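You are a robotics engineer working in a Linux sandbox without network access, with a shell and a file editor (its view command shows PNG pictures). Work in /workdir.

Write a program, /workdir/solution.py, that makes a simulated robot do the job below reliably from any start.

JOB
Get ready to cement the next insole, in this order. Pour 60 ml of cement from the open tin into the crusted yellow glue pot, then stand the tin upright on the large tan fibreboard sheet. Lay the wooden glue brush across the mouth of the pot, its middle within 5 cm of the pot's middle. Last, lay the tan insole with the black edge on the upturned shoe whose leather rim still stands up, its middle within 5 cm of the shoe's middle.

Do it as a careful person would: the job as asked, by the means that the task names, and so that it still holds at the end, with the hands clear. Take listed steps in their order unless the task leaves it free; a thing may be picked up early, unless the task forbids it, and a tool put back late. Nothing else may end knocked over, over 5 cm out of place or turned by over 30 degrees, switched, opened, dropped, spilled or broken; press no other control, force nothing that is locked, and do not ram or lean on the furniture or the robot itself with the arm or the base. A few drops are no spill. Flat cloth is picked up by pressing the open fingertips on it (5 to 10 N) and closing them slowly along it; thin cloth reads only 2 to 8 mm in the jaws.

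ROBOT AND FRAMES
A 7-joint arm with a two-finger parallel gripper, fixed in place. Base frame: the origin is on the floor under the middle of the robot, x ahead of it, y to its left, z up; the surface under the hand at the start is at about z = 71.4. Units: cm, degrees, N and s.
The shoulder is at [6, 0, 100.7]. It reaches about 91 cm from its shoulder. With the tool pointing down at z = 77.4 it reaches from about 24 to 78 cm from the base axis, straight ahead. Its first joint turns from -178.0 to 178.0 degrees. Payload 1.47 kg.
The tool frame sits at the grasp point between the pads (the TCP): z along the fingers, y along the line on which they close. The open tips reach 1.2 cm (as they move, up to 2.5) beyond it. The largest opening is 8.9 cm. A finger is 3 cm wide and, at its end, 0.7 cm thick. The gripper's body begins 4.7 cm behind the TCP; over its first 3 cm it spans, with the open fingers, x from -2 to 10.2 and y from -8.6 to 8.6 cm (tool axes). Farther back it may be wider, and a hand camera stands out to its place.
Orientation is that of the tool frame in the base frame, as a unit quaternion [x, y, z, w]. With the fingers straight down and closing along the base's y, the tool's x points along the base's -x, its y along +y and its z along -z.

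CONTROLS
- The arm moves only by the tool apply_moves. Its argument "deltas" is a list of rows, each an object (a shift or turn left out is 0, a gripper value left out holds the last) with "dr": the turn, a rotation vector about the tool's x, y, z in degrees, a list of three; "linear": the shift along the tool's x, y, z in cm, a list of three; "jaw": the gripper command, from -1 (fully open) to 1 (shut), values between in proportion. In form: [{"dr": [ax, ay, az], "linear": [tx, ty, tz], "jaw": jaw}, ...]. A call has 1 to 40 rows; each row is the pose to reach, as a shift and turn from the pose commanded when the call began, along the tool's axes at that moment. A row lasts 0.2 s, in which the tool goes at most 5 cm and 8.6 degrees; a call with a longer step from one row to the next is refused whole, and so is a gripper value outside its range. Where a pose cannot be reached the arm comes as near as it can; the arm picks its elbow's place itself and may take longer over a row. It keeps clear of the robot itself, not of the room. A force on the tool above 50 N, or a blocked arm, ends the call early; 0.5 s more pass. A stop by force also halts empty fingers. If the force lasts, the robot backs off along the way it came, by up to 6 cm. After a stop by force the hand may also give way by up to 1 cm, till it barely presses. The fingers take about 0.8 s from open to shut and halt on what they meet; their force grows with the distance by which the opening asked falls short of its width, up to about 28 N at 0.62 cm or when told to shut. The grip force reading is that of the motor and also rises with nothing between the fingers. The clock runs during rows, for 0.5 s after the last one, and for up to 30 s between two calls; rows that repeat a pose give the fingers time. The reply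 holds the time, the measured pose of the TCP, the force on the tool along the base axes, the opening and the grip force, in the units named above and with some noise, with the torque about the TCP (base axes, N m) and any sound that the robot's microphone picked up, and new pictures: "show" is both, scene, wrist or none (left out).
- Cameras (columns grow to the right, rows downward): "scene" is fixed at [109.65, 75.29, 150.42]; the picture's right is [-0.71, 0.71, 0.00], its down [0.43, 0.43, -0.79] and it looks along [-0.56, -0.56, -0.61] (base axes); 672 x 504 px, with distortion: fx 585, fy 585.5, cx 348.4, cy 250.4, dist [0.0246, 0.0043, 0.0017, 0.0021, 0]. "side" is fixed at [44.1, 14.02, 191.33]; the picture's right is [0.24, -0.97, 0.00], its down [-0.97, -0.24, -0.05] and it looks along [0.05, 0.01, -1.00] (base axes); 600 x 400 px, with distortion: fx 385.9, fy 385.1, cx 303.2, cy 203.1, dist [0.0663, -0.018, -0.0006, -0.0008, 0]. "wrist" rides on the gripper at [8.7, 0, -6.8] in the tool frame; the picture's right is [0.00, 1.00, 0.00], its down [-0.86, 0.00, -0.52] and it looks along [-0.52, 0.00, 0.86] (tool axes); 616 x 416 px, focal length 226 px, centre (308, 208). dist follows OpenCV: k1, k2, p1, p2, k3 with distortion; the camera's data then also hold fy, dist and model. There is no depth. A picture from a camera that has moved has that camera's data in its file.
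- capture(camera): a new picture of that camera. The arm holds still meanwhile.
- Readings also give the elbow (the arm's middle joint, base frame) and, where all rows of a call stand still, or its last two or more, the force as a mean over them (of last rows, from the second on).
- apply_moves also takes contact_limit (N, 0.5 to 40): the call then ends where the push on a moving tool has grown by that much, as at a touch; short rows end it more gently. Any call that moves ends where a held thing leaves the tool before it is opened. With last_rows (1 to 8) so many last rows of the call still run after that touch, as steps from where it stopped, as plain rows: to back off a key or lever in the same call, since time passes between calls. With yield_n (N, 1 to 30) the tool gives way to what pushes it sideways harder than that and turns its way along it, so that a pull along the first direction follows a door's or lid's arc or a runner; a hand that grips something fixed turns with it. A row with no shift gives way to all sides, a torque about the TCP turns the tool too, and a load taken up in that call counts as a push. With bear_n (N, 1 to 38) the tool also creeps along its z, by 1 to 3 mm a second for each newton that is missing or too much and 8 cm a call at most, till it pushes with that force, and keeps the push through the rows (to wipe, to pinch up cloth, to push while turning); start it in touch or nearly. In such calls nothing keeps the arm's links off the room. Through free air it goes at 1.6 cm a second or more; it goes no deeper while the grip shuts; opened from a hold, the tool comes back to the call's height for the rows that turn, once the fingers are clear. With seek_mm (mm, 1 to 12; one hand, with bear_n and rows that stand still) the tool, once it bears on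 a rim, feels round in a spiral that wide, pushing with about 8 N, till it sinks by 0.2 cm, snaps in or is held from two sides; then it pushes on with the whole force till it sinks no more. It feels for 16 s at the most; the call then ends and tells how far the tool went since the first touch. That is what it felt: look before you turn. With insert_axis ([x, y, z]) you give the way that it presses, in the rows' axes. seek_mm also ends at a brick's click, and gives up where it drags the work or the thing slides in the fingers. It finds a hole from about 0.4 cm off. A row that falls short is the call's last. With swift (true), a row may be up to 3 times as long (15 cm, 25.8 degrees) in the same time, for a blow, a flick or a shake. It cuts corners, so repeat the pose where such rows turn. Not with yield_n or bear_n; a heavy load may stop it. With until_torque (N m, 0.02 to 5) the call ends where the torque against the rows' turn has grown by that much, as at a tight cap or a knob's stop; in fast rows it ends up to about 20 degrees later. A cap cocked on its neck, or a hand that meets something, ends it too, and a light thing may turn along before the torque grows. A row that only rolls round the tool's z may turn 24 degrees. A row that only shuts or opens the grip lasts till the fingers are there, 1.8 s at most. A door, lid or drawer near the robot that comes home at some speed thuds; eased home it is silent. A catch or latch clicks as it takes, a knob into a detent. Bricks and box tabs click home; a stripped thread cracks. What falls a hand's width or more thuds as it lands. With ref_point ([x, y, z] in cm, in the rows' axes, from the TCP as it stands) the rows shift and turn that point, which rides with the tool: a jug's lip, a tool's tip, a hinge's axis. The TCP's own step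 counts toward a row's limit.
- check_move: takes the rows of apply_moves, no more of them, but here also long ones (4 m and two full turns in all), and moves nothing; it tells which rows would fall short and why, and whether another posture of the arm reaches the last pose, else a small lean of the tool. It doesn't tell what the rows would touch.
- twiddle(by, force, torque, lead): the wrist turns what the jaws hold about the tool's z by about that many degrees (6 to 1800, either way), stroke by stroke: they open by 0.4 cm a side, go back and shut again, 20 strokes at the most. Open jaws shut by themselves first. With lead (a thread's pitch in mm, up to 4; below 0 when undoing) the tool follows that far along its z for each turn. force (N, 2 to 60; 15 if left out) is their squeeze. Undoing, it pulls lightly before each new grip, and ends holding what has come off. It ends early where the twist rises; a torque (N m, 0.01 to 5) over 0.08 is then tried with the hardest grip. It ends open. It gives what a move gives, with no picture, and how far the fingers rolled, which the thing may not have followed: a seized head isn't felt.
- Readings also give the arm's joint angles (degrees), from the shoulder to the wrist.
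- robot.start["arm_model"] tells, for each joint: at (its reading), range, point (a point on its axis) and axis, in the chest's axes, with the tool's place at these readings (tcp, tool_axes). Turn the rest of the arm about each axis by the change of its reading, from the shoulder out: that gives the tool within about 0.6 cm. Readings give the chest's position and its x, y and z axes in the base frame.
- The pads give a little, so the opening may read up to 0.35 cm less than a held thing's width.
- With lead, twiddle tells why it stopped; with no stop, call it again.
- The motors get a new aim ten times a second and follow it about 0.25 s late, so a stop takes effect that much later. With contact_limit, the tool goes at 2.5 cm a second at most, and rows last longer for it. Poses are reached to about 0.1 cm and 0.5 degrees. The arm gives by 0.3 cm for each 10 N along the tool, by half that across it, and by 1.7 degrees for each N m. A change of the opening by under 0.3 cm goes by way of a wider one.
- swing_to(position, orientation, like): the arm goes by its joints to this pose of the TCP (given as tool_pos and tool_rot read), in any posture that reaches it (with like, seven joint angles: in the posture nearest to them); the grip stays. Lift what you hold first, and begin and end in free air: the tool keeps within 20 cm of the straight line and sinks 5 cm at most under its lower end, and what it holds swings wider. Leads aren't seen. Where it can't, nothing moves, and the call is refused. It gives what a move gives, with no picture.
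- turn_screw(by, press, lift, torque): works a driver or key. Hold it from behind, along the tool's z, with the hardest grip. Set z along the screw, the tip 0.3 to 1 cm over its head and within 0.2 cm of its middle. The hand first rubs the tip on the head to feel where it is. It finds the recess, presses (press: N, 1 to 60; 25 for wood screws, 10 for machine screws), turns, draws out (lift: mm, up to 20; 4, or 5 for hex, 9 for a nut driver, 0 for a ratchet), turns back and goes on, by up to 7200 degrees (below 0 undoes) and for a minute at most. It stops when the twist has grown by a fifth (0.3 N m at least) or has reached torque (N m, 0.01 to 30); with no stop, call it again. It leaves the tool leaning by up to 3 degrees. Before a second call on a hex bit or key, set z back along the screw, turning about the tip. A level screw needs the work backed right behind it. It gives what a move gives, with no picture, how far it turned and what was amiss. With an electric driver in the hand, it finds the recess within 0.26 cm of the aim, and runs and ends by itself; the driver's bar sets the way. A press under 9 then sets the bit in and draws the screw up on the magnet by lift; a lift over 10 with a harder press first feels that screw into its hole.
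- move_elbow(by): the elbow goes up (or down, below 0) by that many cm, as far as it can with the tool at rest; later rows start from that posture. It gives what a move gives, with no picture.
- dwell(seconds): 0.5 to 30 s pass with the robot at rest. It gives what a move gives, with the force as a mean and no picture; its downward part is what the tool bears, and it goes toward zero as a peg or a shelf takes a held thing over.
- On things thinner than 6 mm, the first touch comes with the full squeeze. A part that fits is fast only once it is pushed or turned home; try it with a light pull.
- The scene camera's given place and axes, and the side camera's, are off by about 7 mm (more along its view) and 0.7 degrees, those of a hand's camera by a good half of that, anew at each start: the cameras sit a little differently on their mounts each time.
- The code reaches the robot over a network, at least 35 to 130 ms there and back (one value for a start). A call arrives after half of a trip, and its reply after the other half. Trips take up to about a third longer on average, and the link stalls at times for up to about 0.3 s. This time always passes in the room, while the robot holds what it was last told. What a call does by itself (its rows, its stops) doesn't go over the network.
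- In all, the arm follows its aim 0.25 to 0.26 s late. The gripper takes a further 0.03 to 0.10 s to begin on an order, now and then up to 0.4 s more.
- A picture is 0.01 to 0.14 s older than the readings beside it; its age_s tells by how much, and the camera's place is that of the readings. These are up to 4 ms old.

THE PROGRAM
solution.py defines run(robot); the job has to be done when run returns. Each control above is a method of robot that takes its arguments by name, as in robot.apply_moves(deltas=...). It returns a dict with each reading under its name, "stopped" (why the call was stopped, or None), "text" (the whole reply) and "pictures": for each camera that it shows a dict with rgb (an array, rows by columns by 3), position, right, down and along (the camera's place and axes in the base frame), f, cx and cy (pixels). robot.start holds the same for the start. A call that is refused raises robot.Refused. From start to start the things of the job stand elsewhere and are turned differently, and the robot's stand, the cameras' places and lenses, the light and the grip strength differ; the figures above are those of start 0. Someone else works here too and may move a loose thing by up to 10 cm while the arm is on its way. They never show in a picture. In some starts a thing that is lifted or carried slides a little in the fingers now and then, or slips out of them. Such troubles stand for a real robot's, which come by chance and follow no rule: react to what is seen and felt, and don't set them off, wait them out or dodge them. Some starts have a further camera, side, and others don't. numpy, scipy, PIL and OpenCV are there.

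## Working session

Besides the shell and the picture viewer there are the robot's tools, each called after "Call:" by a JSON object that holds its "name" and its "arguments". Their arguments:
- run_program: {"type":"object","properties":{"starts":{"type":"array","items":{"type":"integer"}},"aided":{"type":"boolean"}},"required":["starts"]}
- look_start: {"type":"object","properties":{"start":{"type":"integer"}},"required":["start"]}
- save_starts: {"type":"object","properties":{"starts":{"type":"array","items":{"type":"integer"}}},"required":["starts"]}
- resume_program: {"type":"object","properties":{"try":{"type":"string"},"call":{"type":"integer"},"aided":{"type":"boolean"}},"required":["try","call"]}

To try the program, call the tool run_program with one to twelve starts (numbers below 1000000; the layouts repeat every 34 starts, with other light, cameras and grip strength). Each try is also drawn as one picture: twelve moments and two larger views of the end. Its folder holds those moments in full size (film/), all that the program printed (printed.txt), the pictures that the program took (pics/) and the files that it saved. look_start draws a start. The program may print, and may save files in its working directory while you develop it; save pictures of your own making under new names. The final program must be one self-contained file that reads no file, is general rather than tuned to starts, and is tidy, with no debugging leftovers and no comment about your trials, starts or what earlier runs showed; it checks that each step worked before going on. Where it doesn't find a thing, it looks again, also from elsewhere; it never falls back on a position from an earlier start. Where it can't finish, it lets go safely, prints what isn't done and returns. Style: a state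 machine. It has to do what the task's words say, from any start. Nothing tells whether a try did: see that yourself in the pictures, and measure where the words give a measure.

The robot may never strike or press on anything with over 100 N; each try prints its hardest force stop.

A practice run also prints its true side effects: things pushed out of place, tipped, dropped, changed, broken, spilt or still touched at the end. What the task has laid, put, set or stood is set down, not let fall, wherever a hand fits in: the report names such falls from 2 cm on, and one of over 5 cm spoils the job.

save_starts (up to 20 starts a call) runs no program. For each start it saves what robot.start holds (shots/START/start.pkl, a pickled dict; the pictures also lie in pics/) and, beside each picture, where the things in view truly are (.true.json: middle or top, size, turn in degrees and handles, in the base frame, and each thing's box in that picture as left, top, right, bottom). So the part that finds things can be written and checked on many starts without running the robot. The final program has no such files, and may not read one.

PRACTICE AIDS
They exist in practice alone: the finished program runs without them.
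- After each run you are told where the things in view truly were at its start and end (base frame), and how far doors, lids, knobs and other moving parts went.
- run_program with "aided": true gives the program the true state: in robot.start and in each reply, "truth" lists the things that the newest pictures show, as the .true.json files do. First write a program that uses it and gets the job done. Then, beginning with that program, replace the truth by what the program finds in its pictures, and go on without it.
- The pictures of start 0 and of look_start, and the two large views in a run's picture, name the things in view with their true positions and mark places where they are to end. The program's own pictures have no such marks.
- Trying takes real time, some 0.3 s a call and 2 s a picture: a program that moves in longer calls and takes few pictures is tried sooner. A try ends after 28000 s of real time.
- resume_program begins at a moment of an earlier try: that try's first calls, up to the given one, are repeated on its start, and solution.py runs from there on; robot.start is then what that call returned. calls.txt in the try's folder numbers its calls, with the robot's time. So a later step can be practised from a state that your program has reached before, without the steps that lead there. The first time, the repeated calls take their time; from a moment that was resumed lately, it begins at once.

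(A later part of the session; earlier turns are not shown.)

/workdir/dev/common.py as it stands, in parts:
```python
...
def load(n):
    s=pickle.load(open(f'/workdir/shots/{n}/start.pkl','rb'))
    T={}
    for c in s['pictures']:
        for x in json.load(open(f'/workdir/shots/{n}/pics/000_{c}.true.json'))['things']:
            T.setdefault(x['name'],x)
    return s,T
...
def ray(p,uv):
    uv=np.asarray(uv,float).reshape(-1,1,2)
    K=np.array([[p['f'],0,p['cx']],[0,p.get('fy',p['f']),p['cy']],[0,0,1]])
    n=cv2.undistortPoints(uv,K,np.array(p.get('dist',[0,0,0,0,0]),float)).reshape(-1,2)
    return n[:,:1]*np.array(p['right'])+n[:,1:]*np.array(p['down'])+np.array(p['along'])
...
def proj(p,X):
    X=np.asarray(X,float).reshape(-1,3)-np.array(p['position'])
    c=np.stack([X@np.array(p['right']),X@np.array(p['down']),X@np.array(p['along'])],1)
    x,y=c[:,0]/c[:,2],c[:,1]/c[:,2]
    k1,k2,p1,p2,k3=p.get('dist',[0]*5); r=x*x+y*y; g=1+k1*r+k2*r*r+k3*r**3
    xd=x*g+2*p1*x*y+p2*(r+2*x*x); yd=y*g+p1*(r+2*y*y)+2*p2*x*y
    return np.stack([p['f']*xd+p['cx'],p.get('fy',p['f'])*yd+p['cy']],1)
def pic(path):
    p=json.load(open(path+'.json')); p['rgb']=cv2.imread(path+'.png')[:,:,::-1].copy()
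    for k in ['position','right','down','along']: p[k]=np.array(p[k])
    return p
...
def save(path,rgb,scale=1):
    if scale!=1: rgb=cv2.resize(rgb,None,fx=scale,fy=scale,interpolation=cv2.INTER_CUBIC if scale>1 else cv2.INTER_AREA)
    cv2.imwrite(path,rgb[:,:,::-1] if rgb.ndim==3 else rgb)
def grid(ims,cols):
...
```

View /workdir/out/a.png

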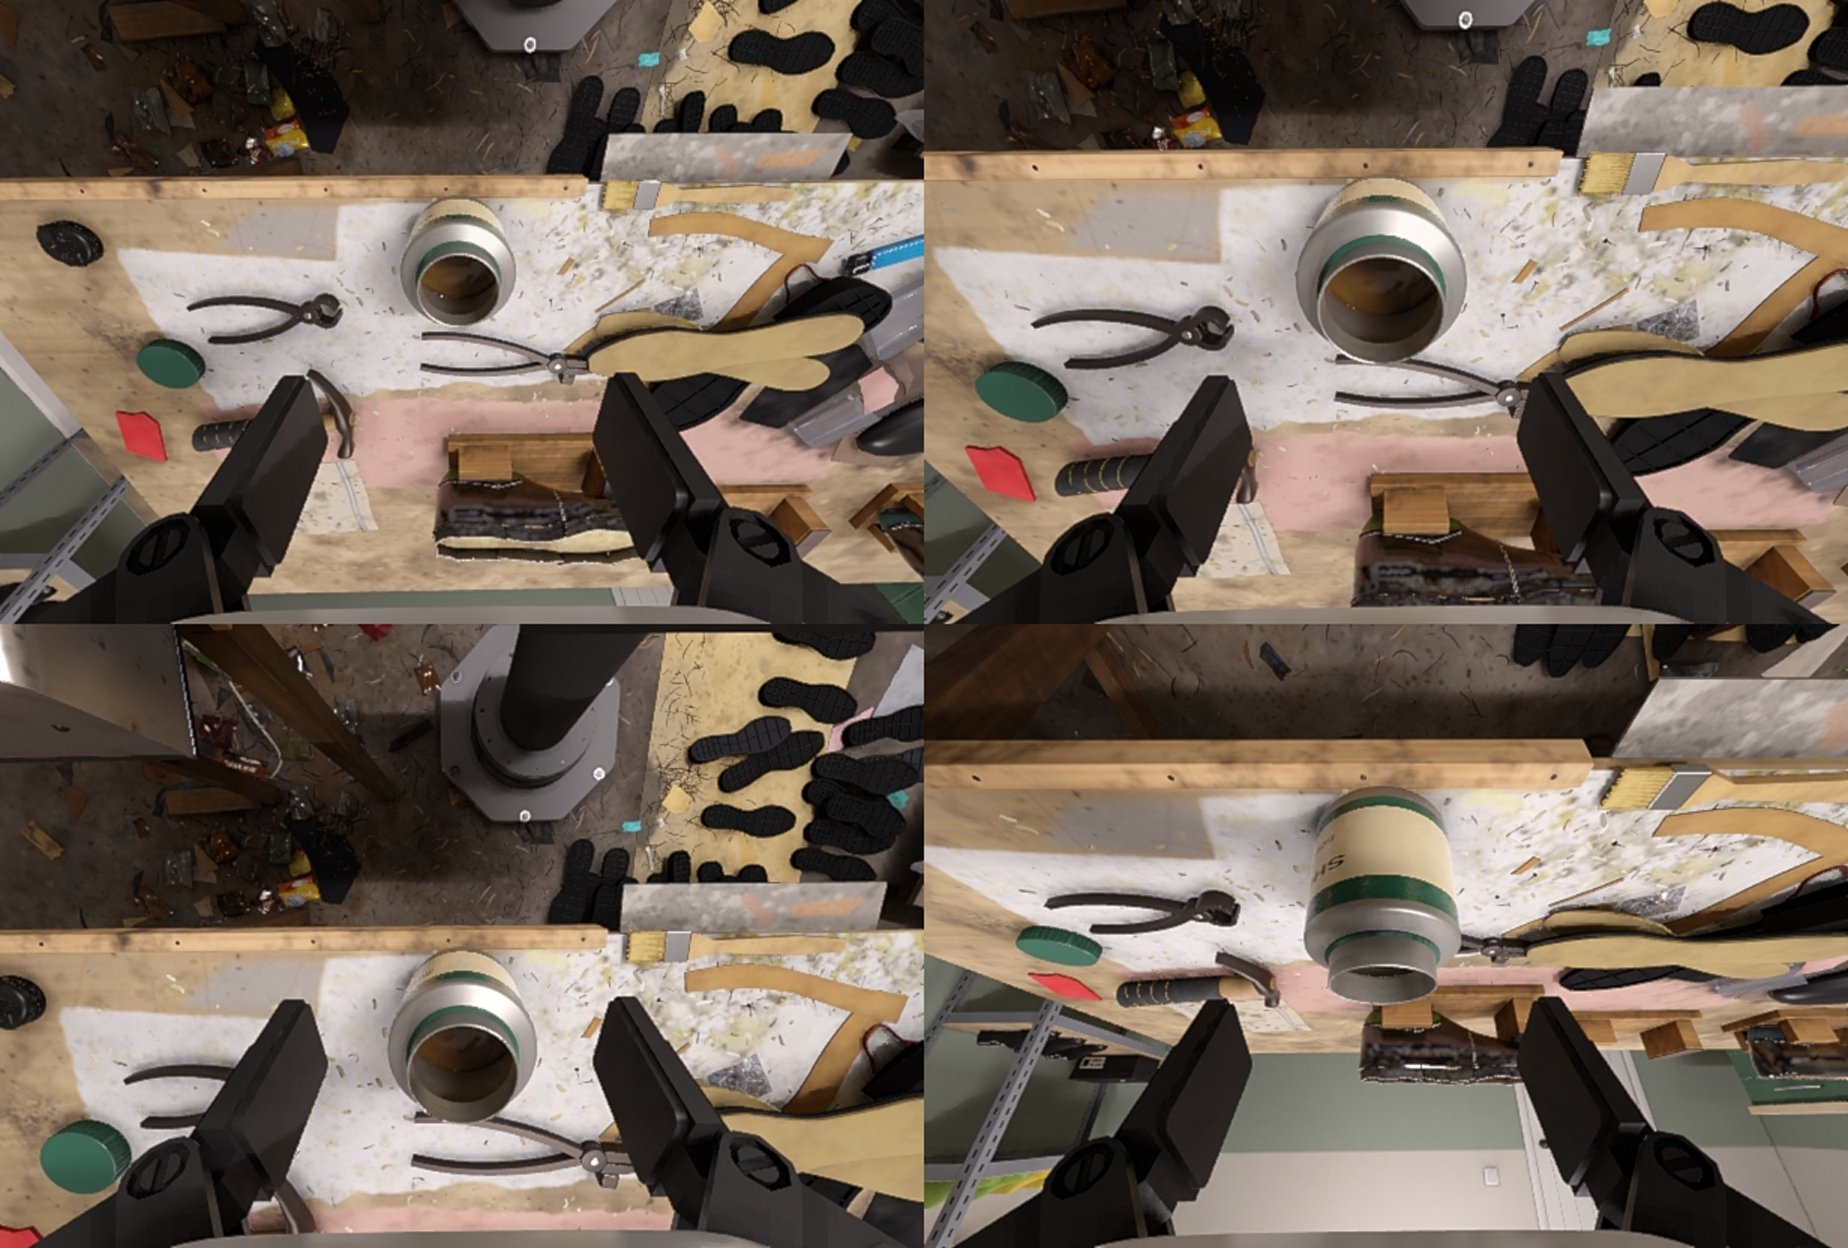

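View /workdir/out/b.png

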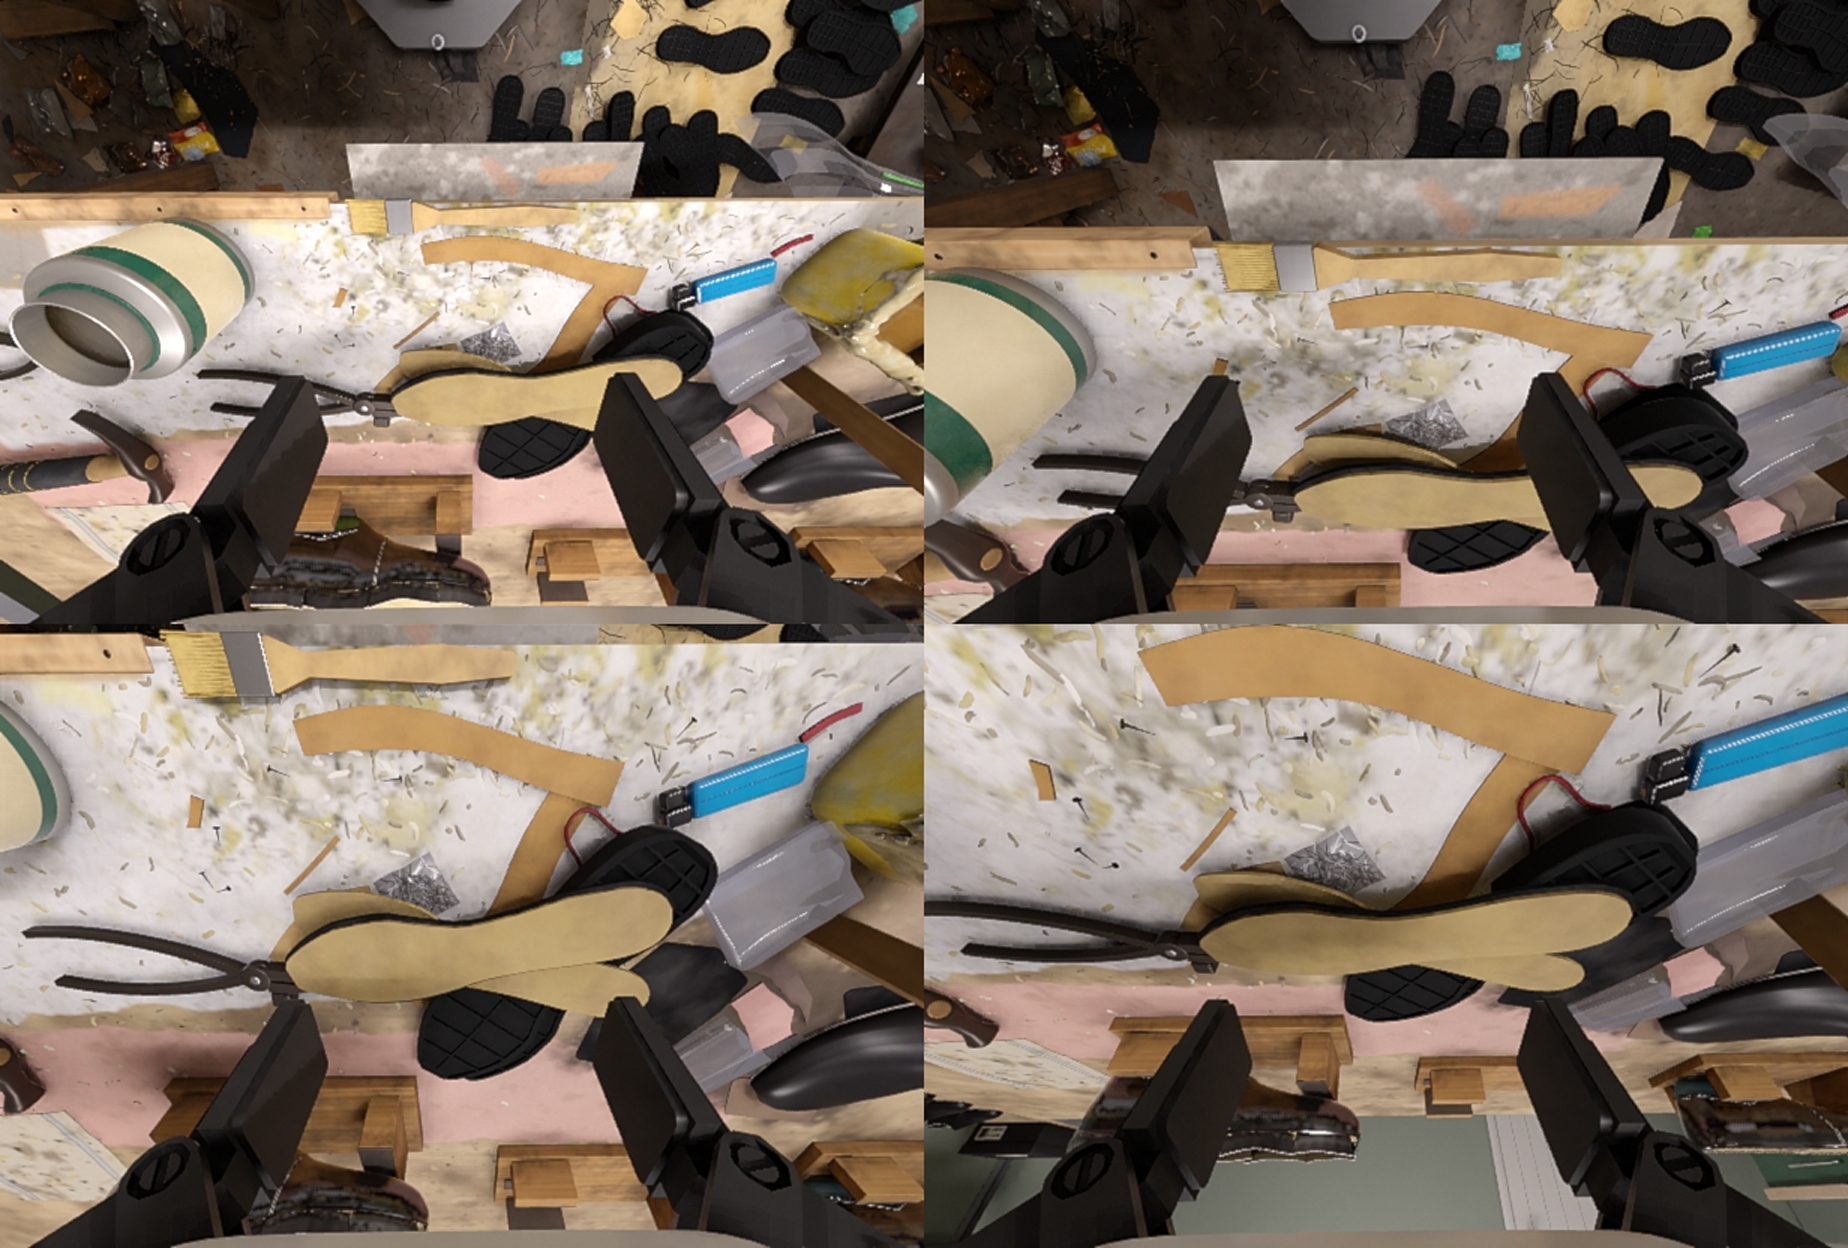

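View /workdir/out/c.png

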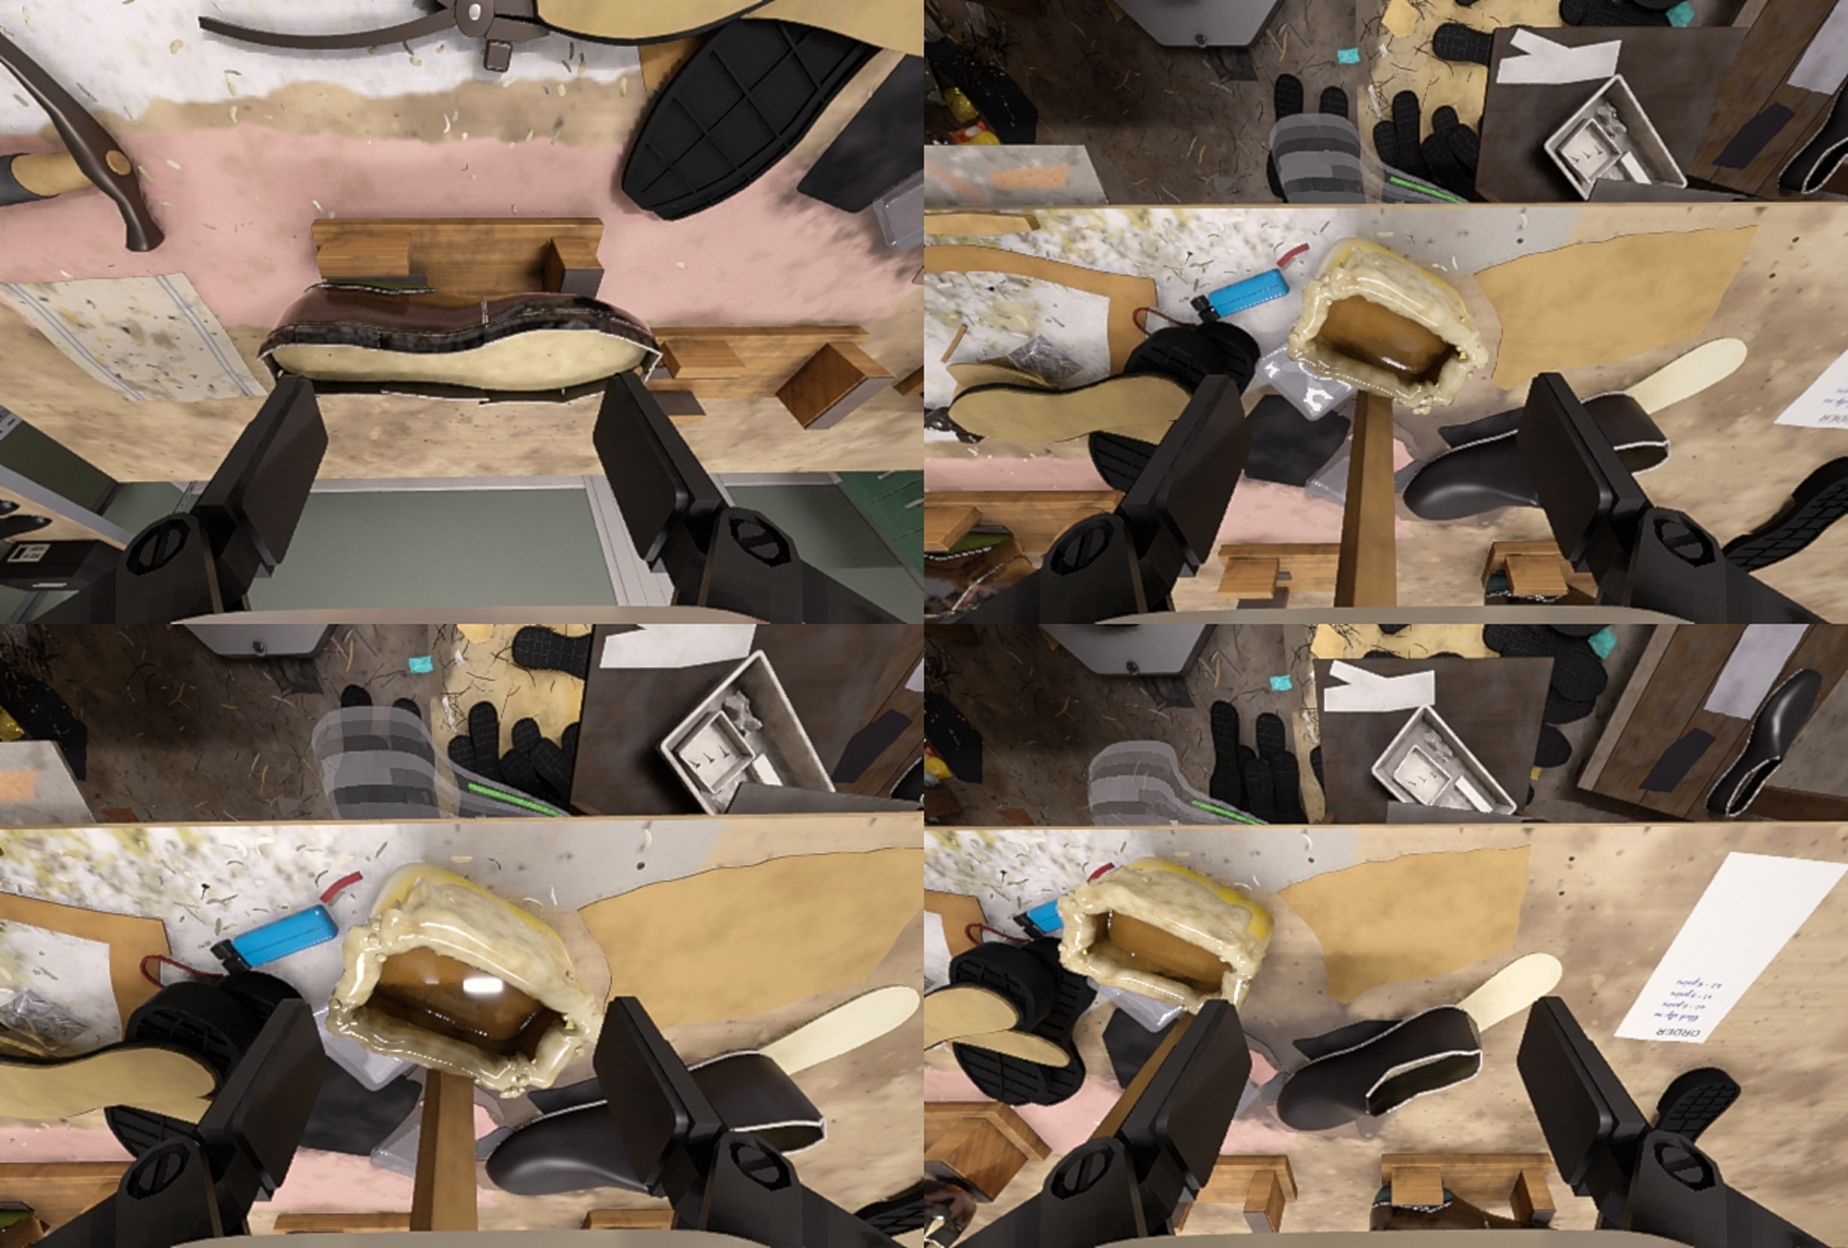

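```bash
cd /workdir; python3 - <<'E'
import sys; sys.path.insert(0,'dev')
from common import *
ims=[]
S=4
for n in ['003','005','008']:
    p=pic(f'runs/003_start0/pics/{n}_wrist')
    print(p['position'],p['along'])
    c=proj(p,[45.3,-17.8,78.5])[0].astype(int)
    x0,y0=max(0,c[0]-90),max(0,c[1]-85)
    im=cv2.resize(p['rgb'][y0:y0+180,x0:x0+180],None,fx=S,fy=S,interpolation=cv2.INTER_CUBIC)
    t=np.linspace(0,2*np.pi,40)
    for r,z,col in [(3.0,83,(255,0,0)),(3.0,81.2,(0,0,255)),(4.5,80,(255,0,255)),(4.5,72,(0,255,0))]:
        uv=(proj(p,np.stack([45.3+r*np.cos(t),-17.8+r*np.sin(t),z+0*t],1))-[x0,y0]+.5)*S-.5
        for u in uv: cv2.circle(im,tuple(np.round(u).astype(int)),1,col,-1)
    ims.append(im)
save('out/a.png',grid(ims,3))
E
```

```text
[ 36.57 -17.63  96.71] [ 0.5191 -0.0044 -0.8548]
[ 27.16 -17.85  89.55] [ 0.8771  0.0027 -0.4803]
[33.31  4.04 98.78] [ 0.519  -0.001  -0.8548]
```

View /workdir/out/a.png

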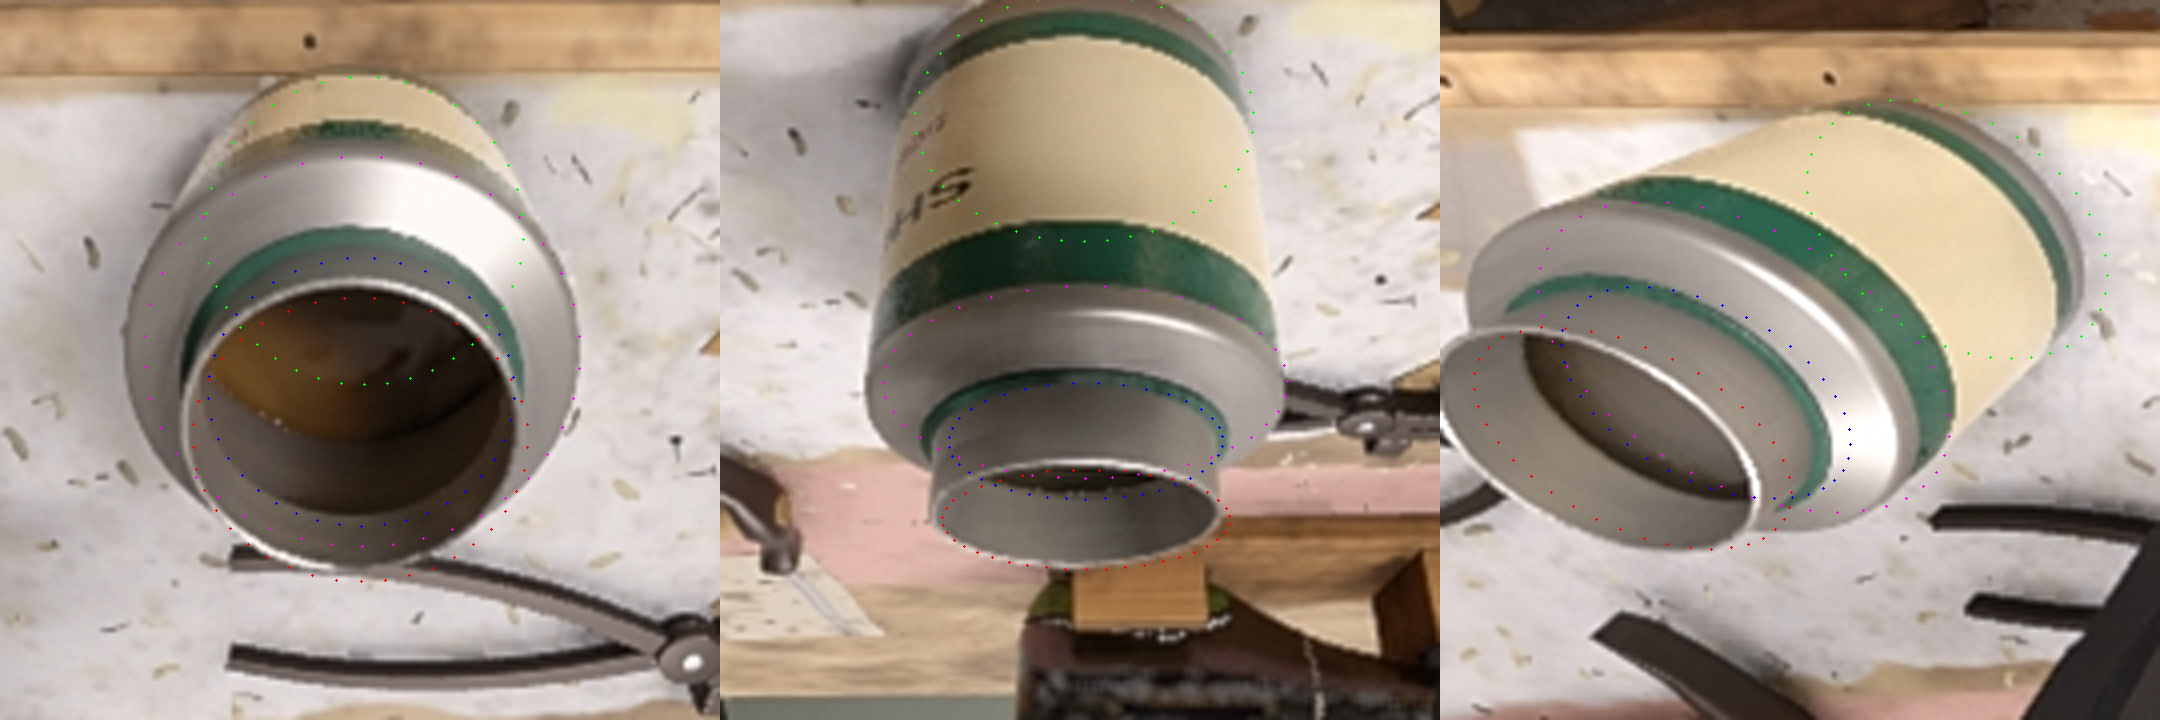

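```bash
cd /workdir; cat > dev/arm.py <<'E'
import numpy as np
from scipy.spatial.transform import Rotation as Rot
UP=np.array([0,0,1.])
def unit(v): v=np.asarray(v,float); return v/np.linalg.norm(v)
def heading(az): a=np.radians(az); return np.array([np.cos(a),np.sin(a),0])
def rot(axis,deg): return Rot.from_rotvec(unit(axis)*deg,degrees=True).as_matrix()
def tool(az,lean=0,roll=0):
    """camera on the side opposite az; lean>0 points the fingers toward az; roll>0 toward az+90"""
    R=rot(UP,az)@np.diag([-1.,1,-1])
    return rot(heading(az+90),-lean)@rot(heading(az),roll)@R
class Kin:
    def __init__(s,start):
        m=start['arm_model']; s.q0=np.array(m['at']); s.rng=np.array(m['range'])
        c=np.array(start['chest position']); A=np.array(start['chest axes'])
        s.pt=np.array(m['point'])@A+c; s.ax=np.array(m['axis'])@A; s.tcp=np.array(m['tcp'])@A+c; s.R=(np.array(m['tool_axes'])@A).T
    def fk(s,q):
        R=np.eye(3); t=np.zeros(3); P=[];A=[]
        for p,a,d in zip(s.pt,s.ax,np.array(q)-s.q0):
            P.append(R@p+t); A.append(R@a); r=rot(a,d); t=t+R@(p-r@p); R=R@r
        return R@s.tcp+t,R@s.R,np.array(P),np.array(A)
    def ik(s,p,R,q,n=80):
        q=np.array(q,float)
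        for _ in range(n):
            x,Rx,P,A=s.fk(q)
            e=np.r_[p-x,20*Rot.from_matrix(R@Rx.T).as_rotvec()]
            if np.linalg.norm(e)<0.02: break
            J=np.vstack([np.cross(A,x-P).T,20*A.T])
            dq=np.degrees(J.T@np.linalg.solve(J@J.T+1*np.eye(6),e))
            q=np.clip(q+dq*min(1,15/np.abs(dq).max()),s.rng[:,0],s.rng[:,1])
        return q,np.linalg.norm(e)
class Arm:
    def __init__(s,robot):
        s.r=robot; s.take(robot.start); s.cp,s.cR=s.p,s.R
    def take(s,o):
        s.o=o; s.p=np.array(o['tool_pos'],float); s.R=Rot.from_quat(o['tool_rot']).as_matrix(); return o
    def sync(s): s.cp,s.cR=s.p,s.R
    def path(s,poses,jaw=None,show=None,v=4.0,w=7.0,hold=0,quiet=False,**kw):
        seq=[]; p0,R0=s.cp,s.cR
        for p,R in poses:
            p=np.array(p,float); rv=Rot.from_matrix(R0.T@R).as_rotvec(degrees=True)
            n=int(max(1,np.ceil(np.linalg.norm(p-p0)/v-1e-6),np.ceil(np.linalg.norm(rv)/w-1e-6)))
            seq+=[(p0+(p-p0)*k/n,R0@Rot.from_rotvec(rv*k/n,degrees=True).as_matrix()) for k in range(1,n+1)]
            p0,R0=p,R
        seq+=[seq[-1]]*hold
        while seq:
            n=min(40,len(seq))
            while np.degrees(max(Rot.from_matrix(s.cR.T@R).magnitude() for p,R in seq[:n]))>170: n-=1
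            part,seq=seq[:n],seq[n:]
            rows=[{'linear':list(s.cR.T@(p-s.cp)),'dr':list(Rot.from_matrix(s.cR.T@R).as_rotvec(degrees=True))} for p,R in part]
            if jaw is not None:
                for r in rows: r['jaw']=jaw
            k=dict(kw)
            if show and not seq: k['show']=show
            o=s.take(s.r.apply_moves(deltas=rows,**k))
            s.cp,s.cR=part[-1]
            if not quiet or o['stopped']: print('go',np.round(s.cp,1),'err',np.round(s.p-s.cp,2),np.round(Rot.from_matrix(s.R@s.cR.T).as_rotvec(degrees=True),1),o['joint angles'],'open',o['opening'],o['gripper_force'],o['stopped'])
            if o['stopped']: s.sync(); break
        return o
    def go(s,p,R=None,**kw): return s.path([(p,s.cR if R is None else R)],**kw)
    def swing(s,p,R,like):
        o=s.take(s.r.swing_to(position=list(map(float,p)),orientation=list(Rot.from_matrix(R).as_quat()),like=list(map(float,like))))
        s.cp,s.cR=np.array(p,float),R
        print('swing',np.round(s.p-s.cp,2),o['joint angles'],o['stopped']); return o
    def weigh(s,t):
        o=s.take(s.r.dwell(seconds=t)); return np.array(o['mean force'])
E
python3 - <<'E'
import sys; sys.path.insert(0,'dev')
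from common import *
from arm import *
np.set_printoptions(precision=1,suppress=True,linewidth=150)
s,T=load(0); K=Kin(s)
print(K.fk([114.2, 4.1, -75.7, 119.0, 4.5, 60.1, -143.7])[:2])
print(tool(0,30),tool(0,0,30))
for name,p,R,j7 in [('grasp',[45.3,-17.8,82],tool(5,-30),150),('pour',[47.5,38.3,86],tool(70,47),150),('pourfar',[52.5,48.3,86],tool(70,47),150),('pourfar0',[52.5,48.3,88],tool(70,5),150),('sheet',[53,63,82],tool(53+180,-30),0),
  ('shoe',[85,0,84],tool(90,0,-25),90),('shoe',[90,0,84],tool(90,0,-40),90)]:
    az=np.degrees(np.arctan2(p[1],p[0]-6))
    q,e=K.ik(np.array(p),R,[az,10,0,100,0,70,j7],200); x,_,P,A=K.fk(q)
    print(name,q,round(e,2),'elbow',P[3],'wrist',P[4])
E
```

```text
(array([42.1, 30. , 94.8]), array([[-1.,  0.,  0.],
       [ 0.,  1., -0.],
       [-0., -0., -1.]]))
[[-0.9  0.   0.5]
 [-0.   1.  -0. ]
 [-0.5 -0.  -0.9]] [[-1.   0.   0. ]
 [ 0.   0.9  0.5]
 [ 0.   0.5 -0.9]]
grasp [-19.1  25.5   0.8 107.9 -12.2  74.9 162.9] 0.0 elbow [ 22.4  -5.6 124.9] wrist [ 51.1 -15.  107. ]
pour [ 28.3  15.2  13.4 126.2 100.3  18.4  56.1] 0.0 elbow [ 16.5   7.  127.6] wrist [ 36.4  26.2 105.9]
pourfar [ 14.1  36.2  38.9 107.7  64.9   0.7  84. ] 0.01 elbow [ 25.2   8.2 121.9] wrist [ 39.4  34.4 103.4]
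pourfar0 [ 45.7  41.   -0.3  73.9   2.6  60.6 154.2] 0.0 elbow [ 22.2  16.6 119.4] wrist [ 46.3  41.  112. ]
sheet [53.4 55.7 -0.1 69.3 -0.1 25.   0.4] 0.02 elbow [ 22.2  21.8 112.9] wrist [41.6 47.8 99.6]
shoe [ 0. 58.  0. 59. -0. 38. 90.] 0.01 elbow [ 33.6  -0.  111.8] wrist [ 67.7   0.  103.1]
shoe [ 0.  64.8  0.  55.1 -0.  20.  90. ] 0.02 elbow [ 34.7  -0.  108.4] wrist [68.3  0.  98. ]
```

```bash
cd /workdir; cat > dev/ba.py <<'E'
import sys; sys.path.insert(0,'/workdir/dev')
from common import *
from scipy.optimize import least_squares
from scipy.spatial.transform import Rotation as Rot
import itertools,time
def hand_mask(shape):
    m=np.full(shape[:2],255,np.uint8)
    poly=np.array([[0,400],[75,345],[120,335],[180,245],[208,245],[224,285],[190,385],[170,395],[170,400],[446,400],[446,395],[426,385],[392,285],[408,245],[436,245],[496,335],[541,345],[616,400],[616,416],[0,416]])
    cv2.fillPoly(m,[poly],0); return cv2.erode(m,np.ones((9,9),np.uint8))
def axes(p): return np.stack([p['right'],p['down'],p['along']],1)
def fixed(p,x):
    A=axes(p); u,_,v=np.linalg.svd(A); A=u@v; B=A@Rot.from_rotvec(x[3:6],degrees=True).as_matrix()
    q=dict(p); q['position']=p['position']+A@x[:3]; q['right'],q['down'],q['along']=B.T; return q
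def calibrate(ps,verbose=True):
    sift=cv2.SIFT_create(1500,contrastThreshold=0.02)
    F=[]
    for p in ps:
        g=cv2.cvtColor(p['rgb'],cv2.COLOR_RGB2GRAY); k,d=sift.detectAndCompute(g,hand_mask(g.shape)); F.append((np.array([a.pt for a in k])-0.25,d))
    M=[]
    for i,j in itertools.combinations(range(len(ps)),2):
        if np.linalg.norm(ps[i]['position']-ps[j]['position'])<3: continue
        m=[a for a,b in cv2.BFMatcher().knnMatch(F[i][1],F[j][1],k=2) if a.distance<0.7*b.distance]
        if len(m)>5: M.append((i,j,F[i][0][[a.queryIdx for a in m]],F[j][0][[a.trainIdx for a in m]]))
    def res(x,pts=False):
        Q=[fixed(p,x) for p in ps]; out=[];X=[]
        for i,j,a,b in M:
            d1=ray(Q[i],a); d2=ray(Q[j],b); t=Q[j]['position']-Q[i]['position']
            n=np.cross(d1,d2); nn=(n*n).sum(1)+1e-9
            s1=(np.cross(t,d2)*n).sum(1)/nn; s2=(np.cross(t,d1)*n).sum(1)/nn
            out.append((n@t)/np.sqrt(nn)/np.hypot(s1,s2)*226); X.append(np.c_[Q[i]['position']+d1*s1[:,None],nn])
        return (np.concatenate(out),np.concatenate(X)) if pts else np.concatenate(out)
    x=np.zeros(6)
    for sc in [2,0.7,0.3]:
        x=least_squares(res,x,loss='cauchy',f_scale=sc).x
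    r,X=res(x,True)
    if verbose: print(np.round(x,3),len(r),'med',np.median(np.abs(r)),'before',np.median(np.abs(res(np.zeros(6)))))
    return x,X[(np.abs(r)<0.5)&(X[:,3]>0.02)][:,:3]
if __name__=='__main__':
    ps=[pic(f[:-4]) for f in sorted(glob.glob(sys.argv[1]+'/pics/*_wrist.png'))]
    t=time.time(); x,X=calibrate(ps); print(time.time()-t)
    h,e=np.histogram(X[:,2],np.arange(70,75,0.1)); print(list(zip(np.round(e,1).tolist(),h.tolist())))
    calibrate(ps[::2]); calibrate(ps[1::2])
E
python3 dev/ba.py runs/003_start0
```

```text
[2.804 0.264 0.164 0.321 0.317 0.504] 4033 med 0.5293692449198185 before 0.8220414011967416
8.927623271942139
[(70.0, 0), (70.1, 1), (70.2, 2), (70.3, 1), (70.4, 2), (70.5, 5), (70.6, 2), (70.7, 5), (70.8, 8), (70.9, 13), (71.0, 11), (71.1, 9), (71.2, 15), (71.3, 12), (71.4, 14), (71.5, 9), (71.6, 31), (71.7, 49), (71.8, 90), (71.9, 118), (72.0, 118), (72.1, 103), (72.2, 65), (72.3, 94), (72.4, 85), (72.5, 41), (72.6, 42), (72.7, 20), (72.8, 16), (72.9, 13), (73.0, 5), (73.1, 4), (73.2, 7), (73.3, 4), (73.4, 4), (73.5, 3), (73.6, 5), (73.7, 4), (73.8, 6), (73.9, 9), (74.0, 5), (74.1, 5), (74.2, 1), (74.3, 4), (74.4, 2), (74.5, 5), (74.6, 1), (74.7, 2), (74.8, 0)]
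[-4.804  0.227  0.148  0.121  0.29   0.606] 746 med 0.5299465435858493 before 1.0580204466141012
[-9.942  0.642  0.583  1.01   0.802  0.868] 850 med 0.3248924548737382 before 0.9211298103228116
```

```bash
cd /workdir; cat > dev/e1.py <<'E'
def truth(o,name):
    for t in o.get('truth',[]):
        if t['name']==name: return t
def tipext(w): return 1.2+np.sqrt(5.5**2-(3.5465-(8.87-w)/2)**2)-4.2039
def run(robot):
    a=Arm(robot); K=Kin(robot.start)
    tin=np.array(truth(robot.start,'cement tin')['centre']); pot=np.array(truth(robot.start,'yellow glue pot')['centre'])
    a.go([36,5,108],tool(0,0))
    a.swing([36,5,108],tool(90,0),[10,-20,0,110,0,90,100])
    for p,R in [([40,5,105],tool(90,-15)),([45,-5,100],tool(180,-20)),([45,-17,95],tool(180,0)),([40,-10,98],tool(130,-10,-15)),([40,5,100],tool(50,0)),([38,-5,95],tool(20,0)),([42,-17,92],tool(15,-10))]:
        a.go(p,R,hold=3,show='wrist')
    for j in [-0.5,0,0.5,1,-1]:
        a.go(a.cp,jaw=j,hold=6)
    L=35; az=20
    R=tool(az,-L); h=heading(az)
    corner=np.r_[tin[:2],81.3]+0.5*h
    low=R[:,0] if R[2,0]<0 else -R[:,0]
    tcp=corner-1.5*low-tipext(6)*R[:,2]
    print('tcp',tcp)
    a.go(tcp+[0,0,8],R,hold=3,show='wrist')
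    a.go(tcp+[0,0,2],R)
    a.go(tcp,R,contact_limit=3,hold=2,show='both')
    for t in [1,1,1,1,3,3,3,10,10]: print(t,a.weigh(t))
    a.go(a.cp,jaw=1,hold=5,show='both'); print(a.weigh(2))
    a.go(a.cp+[0,0,6],v=1.5,hold=3,show='both')
    for t in [1,1,1,1,3,3,3,10,10,30]: print(t,a.weigh(t),a.o['ft_torque'])
    for L2 in [-15,5,15]:
        a.go(a.cp,tool(az,L2),w=3,hold=3,show='both'); print(L2,a.weigh(10),truth(a.o,'cement tin'))
    print(a.weigh(30)); a.go(a.cp,show='both'); print(truth(a.o,'cement tin'))
    a.go(a.cp,R,w=3,hold=3,show='both'); print(truth(a.o,'cement tin'))
E
cat dev/arm.py dev/e1.py > solution.py
```

```text
(no output)
```

Call:
{"name": "run_program", "arguments": {"starts": [0], "aided": true}}

```text
start 0: the program ran to its end; ended at 230 s after 48 calls; force stops 0; side effects: cement tin is still touched; picture: runs/004_start0/film.png
truly, at the start (base frame, cm): cement tin middle [45.3, -17.8, 77.5], turned 23.0 degrees; yellow glue pot middle [47.5, 38.3, 75.3], turned -120.0 degrees; tan fibreboard sheet middle [49.5, 55.6, 72.1], turned -90.0 degrees; glue brush middle [40.9, 4.4, 72.4], turned -90.0 degrees; leather-backed tan insole middle [56.6, 10.0, 75.3], turned -75.0 degrees; cemented black shoe middle [80.0, -7.0, 78.4], turned 90.0 degrees; curved fibreboard strip middle [45.3, 10.4, 72.2], turned -90.0 degrees; lighter button middle [47.4, 23.1, 72.6], slid to -0.0 (shut 0.0, open 0.4); bent red copper wire middle [50.4, 19.5, 72.3], turned -89.0 degrees; blue lighter middle [46.8, 26.5, 72.5], turned -70.0 degrees; red wire end middle [43.5, 31.1, 72.1], turned -90.0 degrees; plain tan insole middle [57.9, 10.6, 74.3], turned -102.0 degrees; black 28 cm right-foot rubber sole middle [60.5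, 15.2, 74.6], turned -36.0 degrees; packet of tacks middle [53.8, 7.0, 72.3], turned -62.0 degrees; wide fibreboard strip middle [55.3, 11.7, 72.1], turned -90.0 degrees; fibreboard sliver middle [51.7, -0.1, 72.1], turned -90.0 degrees
truly, at the end (base frame, cm): cement tin middle [44.1, -18.1, 83.5], turned 35.0 degrees; yellow glue pot middle [47.5, 38.3, 75.3], turned -120.0 degrees; tan fibreboard sheet middle [49.5, 55.6, 72.1], turned -90.0 degrees; glue brush middle [40.9, 4.4, 72.4], turned -90.0 degrees; leather-backed tan insole middle [56.6, 10.0, 75.3], turned -75.0 degrees; cemented black shoe middle [80.0, -7.0, 78.4], turned 90.0 degrees; fibreboard chip middle [48.1, -6.6, 72.1], turned -90.0 degrees; lasting pincers middle [59.7, -11.9, 72.7], turned 82.0 degrees; lasting pincers handle middle [61.1, -10.7, 72.6], turned to 3.9 degrees (shut 0.0, open 32.0); fibreboard sliver middle [51.7, -0.1, 72.1], turned -90.0 degrees; short fibreboard strip middle [56.7, -0.7, 72.1], turned -90.0 degrees; tack pulling nippers middle [53.0, -38.8, 72.7], turned 95.0 degrees; tack pulling nippers handle middle [54.2, -37.3, 72.6], turned to 4.0 degrees (shut 0.0, open 32.0); packet of tacks middle [53.8, 7.0, 72.3], turned -62.0 degrees; cemented shoe right quarter margin middle [77.2, -15.4, 83.6], turned to 72.0 degrees (shut 0.0, open 72.0); cemented shoe right heel corner margin middle [77.6, -19.5, 83.6], turned to 72.0 degrees (shut 0.0, open 72.0)
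truly, parts that move: lighter button slides from 0 (shut) to 4 (open) mm: -0 at the start, -0 to -0 on the way, -0 at the end; lasting pincers handle turns from 0 (shut) to 32 (open) degrees: 3.9 at the start, 3.9 to 3.9 on the way, 3.9 at the end; cemented shoe right side margin turns from 0 (shut) to 72 (open) degrees: 72 at the start, 72 to 72 on the way, 72 at the end; tack pulling nippers handle turns from 0 (shut) to 32 (open) degrees: 4 at the start, 4 to 4 on the way, 4 at the end; cemented shoe right quarter margin turns from 0 (shut) to 72 (open) degrees: 72 at the start, 72 to 72 on the way, 72 at the end; cemented shoe right heel corner margin turns from 0 (shut) to 72 (open) degrees: 72 at the start, 72 to 72 on the way, 72 at the end; left stove knob turns from 0 (shut) to 150 (open) degrees: 0 at the start, 0 to 0 on the way, 0 at the end
3 -0.18] [ 0.1  0.1 -0.2] [-19.5, 24.0, 6.3, 105.1, -20.9, 82.4, 155.7] open 8.86 0.0 None
go [ 45.7 -17.6  83.9] err [ 0.1  -0.02 -0.04] [ 0.1  0.  -0.1] [-19.3, 25.7, 5.9, 105.7, -21.1, 80.1, 156.5] open 8.86 0.1 None
1 [-0.13 -0.28  0.14]
1 [ 0.09 -0.11 -0.3 ]
1 [ 0.03 -0.1   0.05]
1 [0.03 0.12 0.01]
3 [ 0.07  0.03 -0.15]
3 [-0.04 -0.08 -0.03]
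3 [-0.1   0.03 -0.03]
10 [-0.04 -0.1   0.02]
10 [0.01 0.04 0.04]
go [ 45.7 -17.6  83.9] err [ 0.11 -0.03 -0.08] [-0.1 -0.2 -0.2] [-19.3, 25.7, 5.9, 105.9, -21.2, 79.8, 156.5] open 6.01 27.8 None
[0.31 0.11 0.15]
go [ 45.7 -17.6  89.9] err [ 0.1   0.01 -0.03] [ 0.  -0.3 -0.2] [-18.5, 20.6, 5.5, 102.8, -20.0, 87.4, 153.8] open 6.01 27.7 None
1 [ 0.09 -0.1  -2.49] [-0.02, 0.02, -0.01]
1 [-0.02  0.22 -2.44] [0.01, -0.01, 0.02]
1 [-0.14 -0.03 -2.52] [0.0, 0.01, -0.01]
1 [-0.01 -0.1  -2.85] [-0.01, 0.0, 0.0]
3 [ 0.12  0.01 -2.59] [0.02, -0.02, -0.01]
3 [-0.01  0.03 -2.63] [0.02, -0.01, 0.0]
3 [ 0.   -0.09 -2.65] [0.04, -0.01, 0.02]
10 [-0.05  0.   -2.61] [0.01, 0.03, -0.03]
10 [-0.01  0.02 -2.63] [0.01, -0.02, -0.01]
30 [ 0.05  0.04 -2.61] [-0.06, 0.0, 0.0]
go [ 45.7 -17.6  89.9] err [-0.02  0.01  0.04] [-0.3  0.1  0. ] [-23.8, 6.6, 4.7, 119.4, -11.2, 66.2, 146.5] open 6.01 28.1 None
-15 [-0.08 -0.06 -2.57] {'name': 'cement tin', 'centre': [47.2, -17.1, 83.8], 'size': [9.0, 9.0, 11.0], 'yaw': 24.0, 'tilt': 19, 'foot_top_z': [77.0, 90.5]}
go [ 45.7 -17.6  89.9] err [-0.01  0.04  0.02] [0.  0.  0.2] [-26.9, -3.9, 1.6, 134.3, 5.1, 46.3, 131.1] open 5.96 27.6 None
5 [-0.03 -0.01 -2.6 ] {'name': 'cement tin', 'centre': [47.8, -16.9, 83.9], 'size': [9.0, 9.0, 11.0], 'yaw': 26.0, 'tilt': 18, 'foot_top_z': [77.1, 90.7]}
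go [ 45.7 -17.6  89.9] err [-0.01  0.   -0.03] [0.1 0.1 0. ] [-26.5, -7.3, -1.2, 140.3, 17.9, 38.3, 119.0] open 5.96 27.0 None
15 [ 0.04  0.02 -2.6 ] {'name': 'cement tin', 'centre': [48.1, -16.9, 84.0], 'size': [9.0, 9.0, 11.0], 'yaw': 27.0, 'tilt': 19, 'foot_top_z': [77.1, 90.9]}
[-0.06 -0.02 -2.66]
go [ 45.7 -17.6  89.9] err [-0.01 -0.01 -0.03] [0.1 0.1 0. ] [-26.5, -7.3, -1.2, 140.3, 17.9, 38.3, 119.0] open 5.96 26.6 None
{'name': 'cement tin', 'centre': [48.0, -16.9, 84.0], 'size': [9.0, 9.0, 11.0], 'yaw': 27.0, 'tilt': 18, 'foot_top_z': [77.1, 90.8]}
go [ 45.7 -17.6  89.9] err [-0.   -0.03 -0.03] [0.1 0.  0.1] [-20.7, 20.6, 7.9, 102.8, -20.7, 87.7, 154.0] open 5.81 23.1 None
{'name': 'cement tin', 'centre': [44.1, -18.1, 83.5], 'size': [9.0, 9.0, 11.0], 'yaw': 35.0, 'tilt': 16, 'foot_top_z': [76.6, 90.4]}
```

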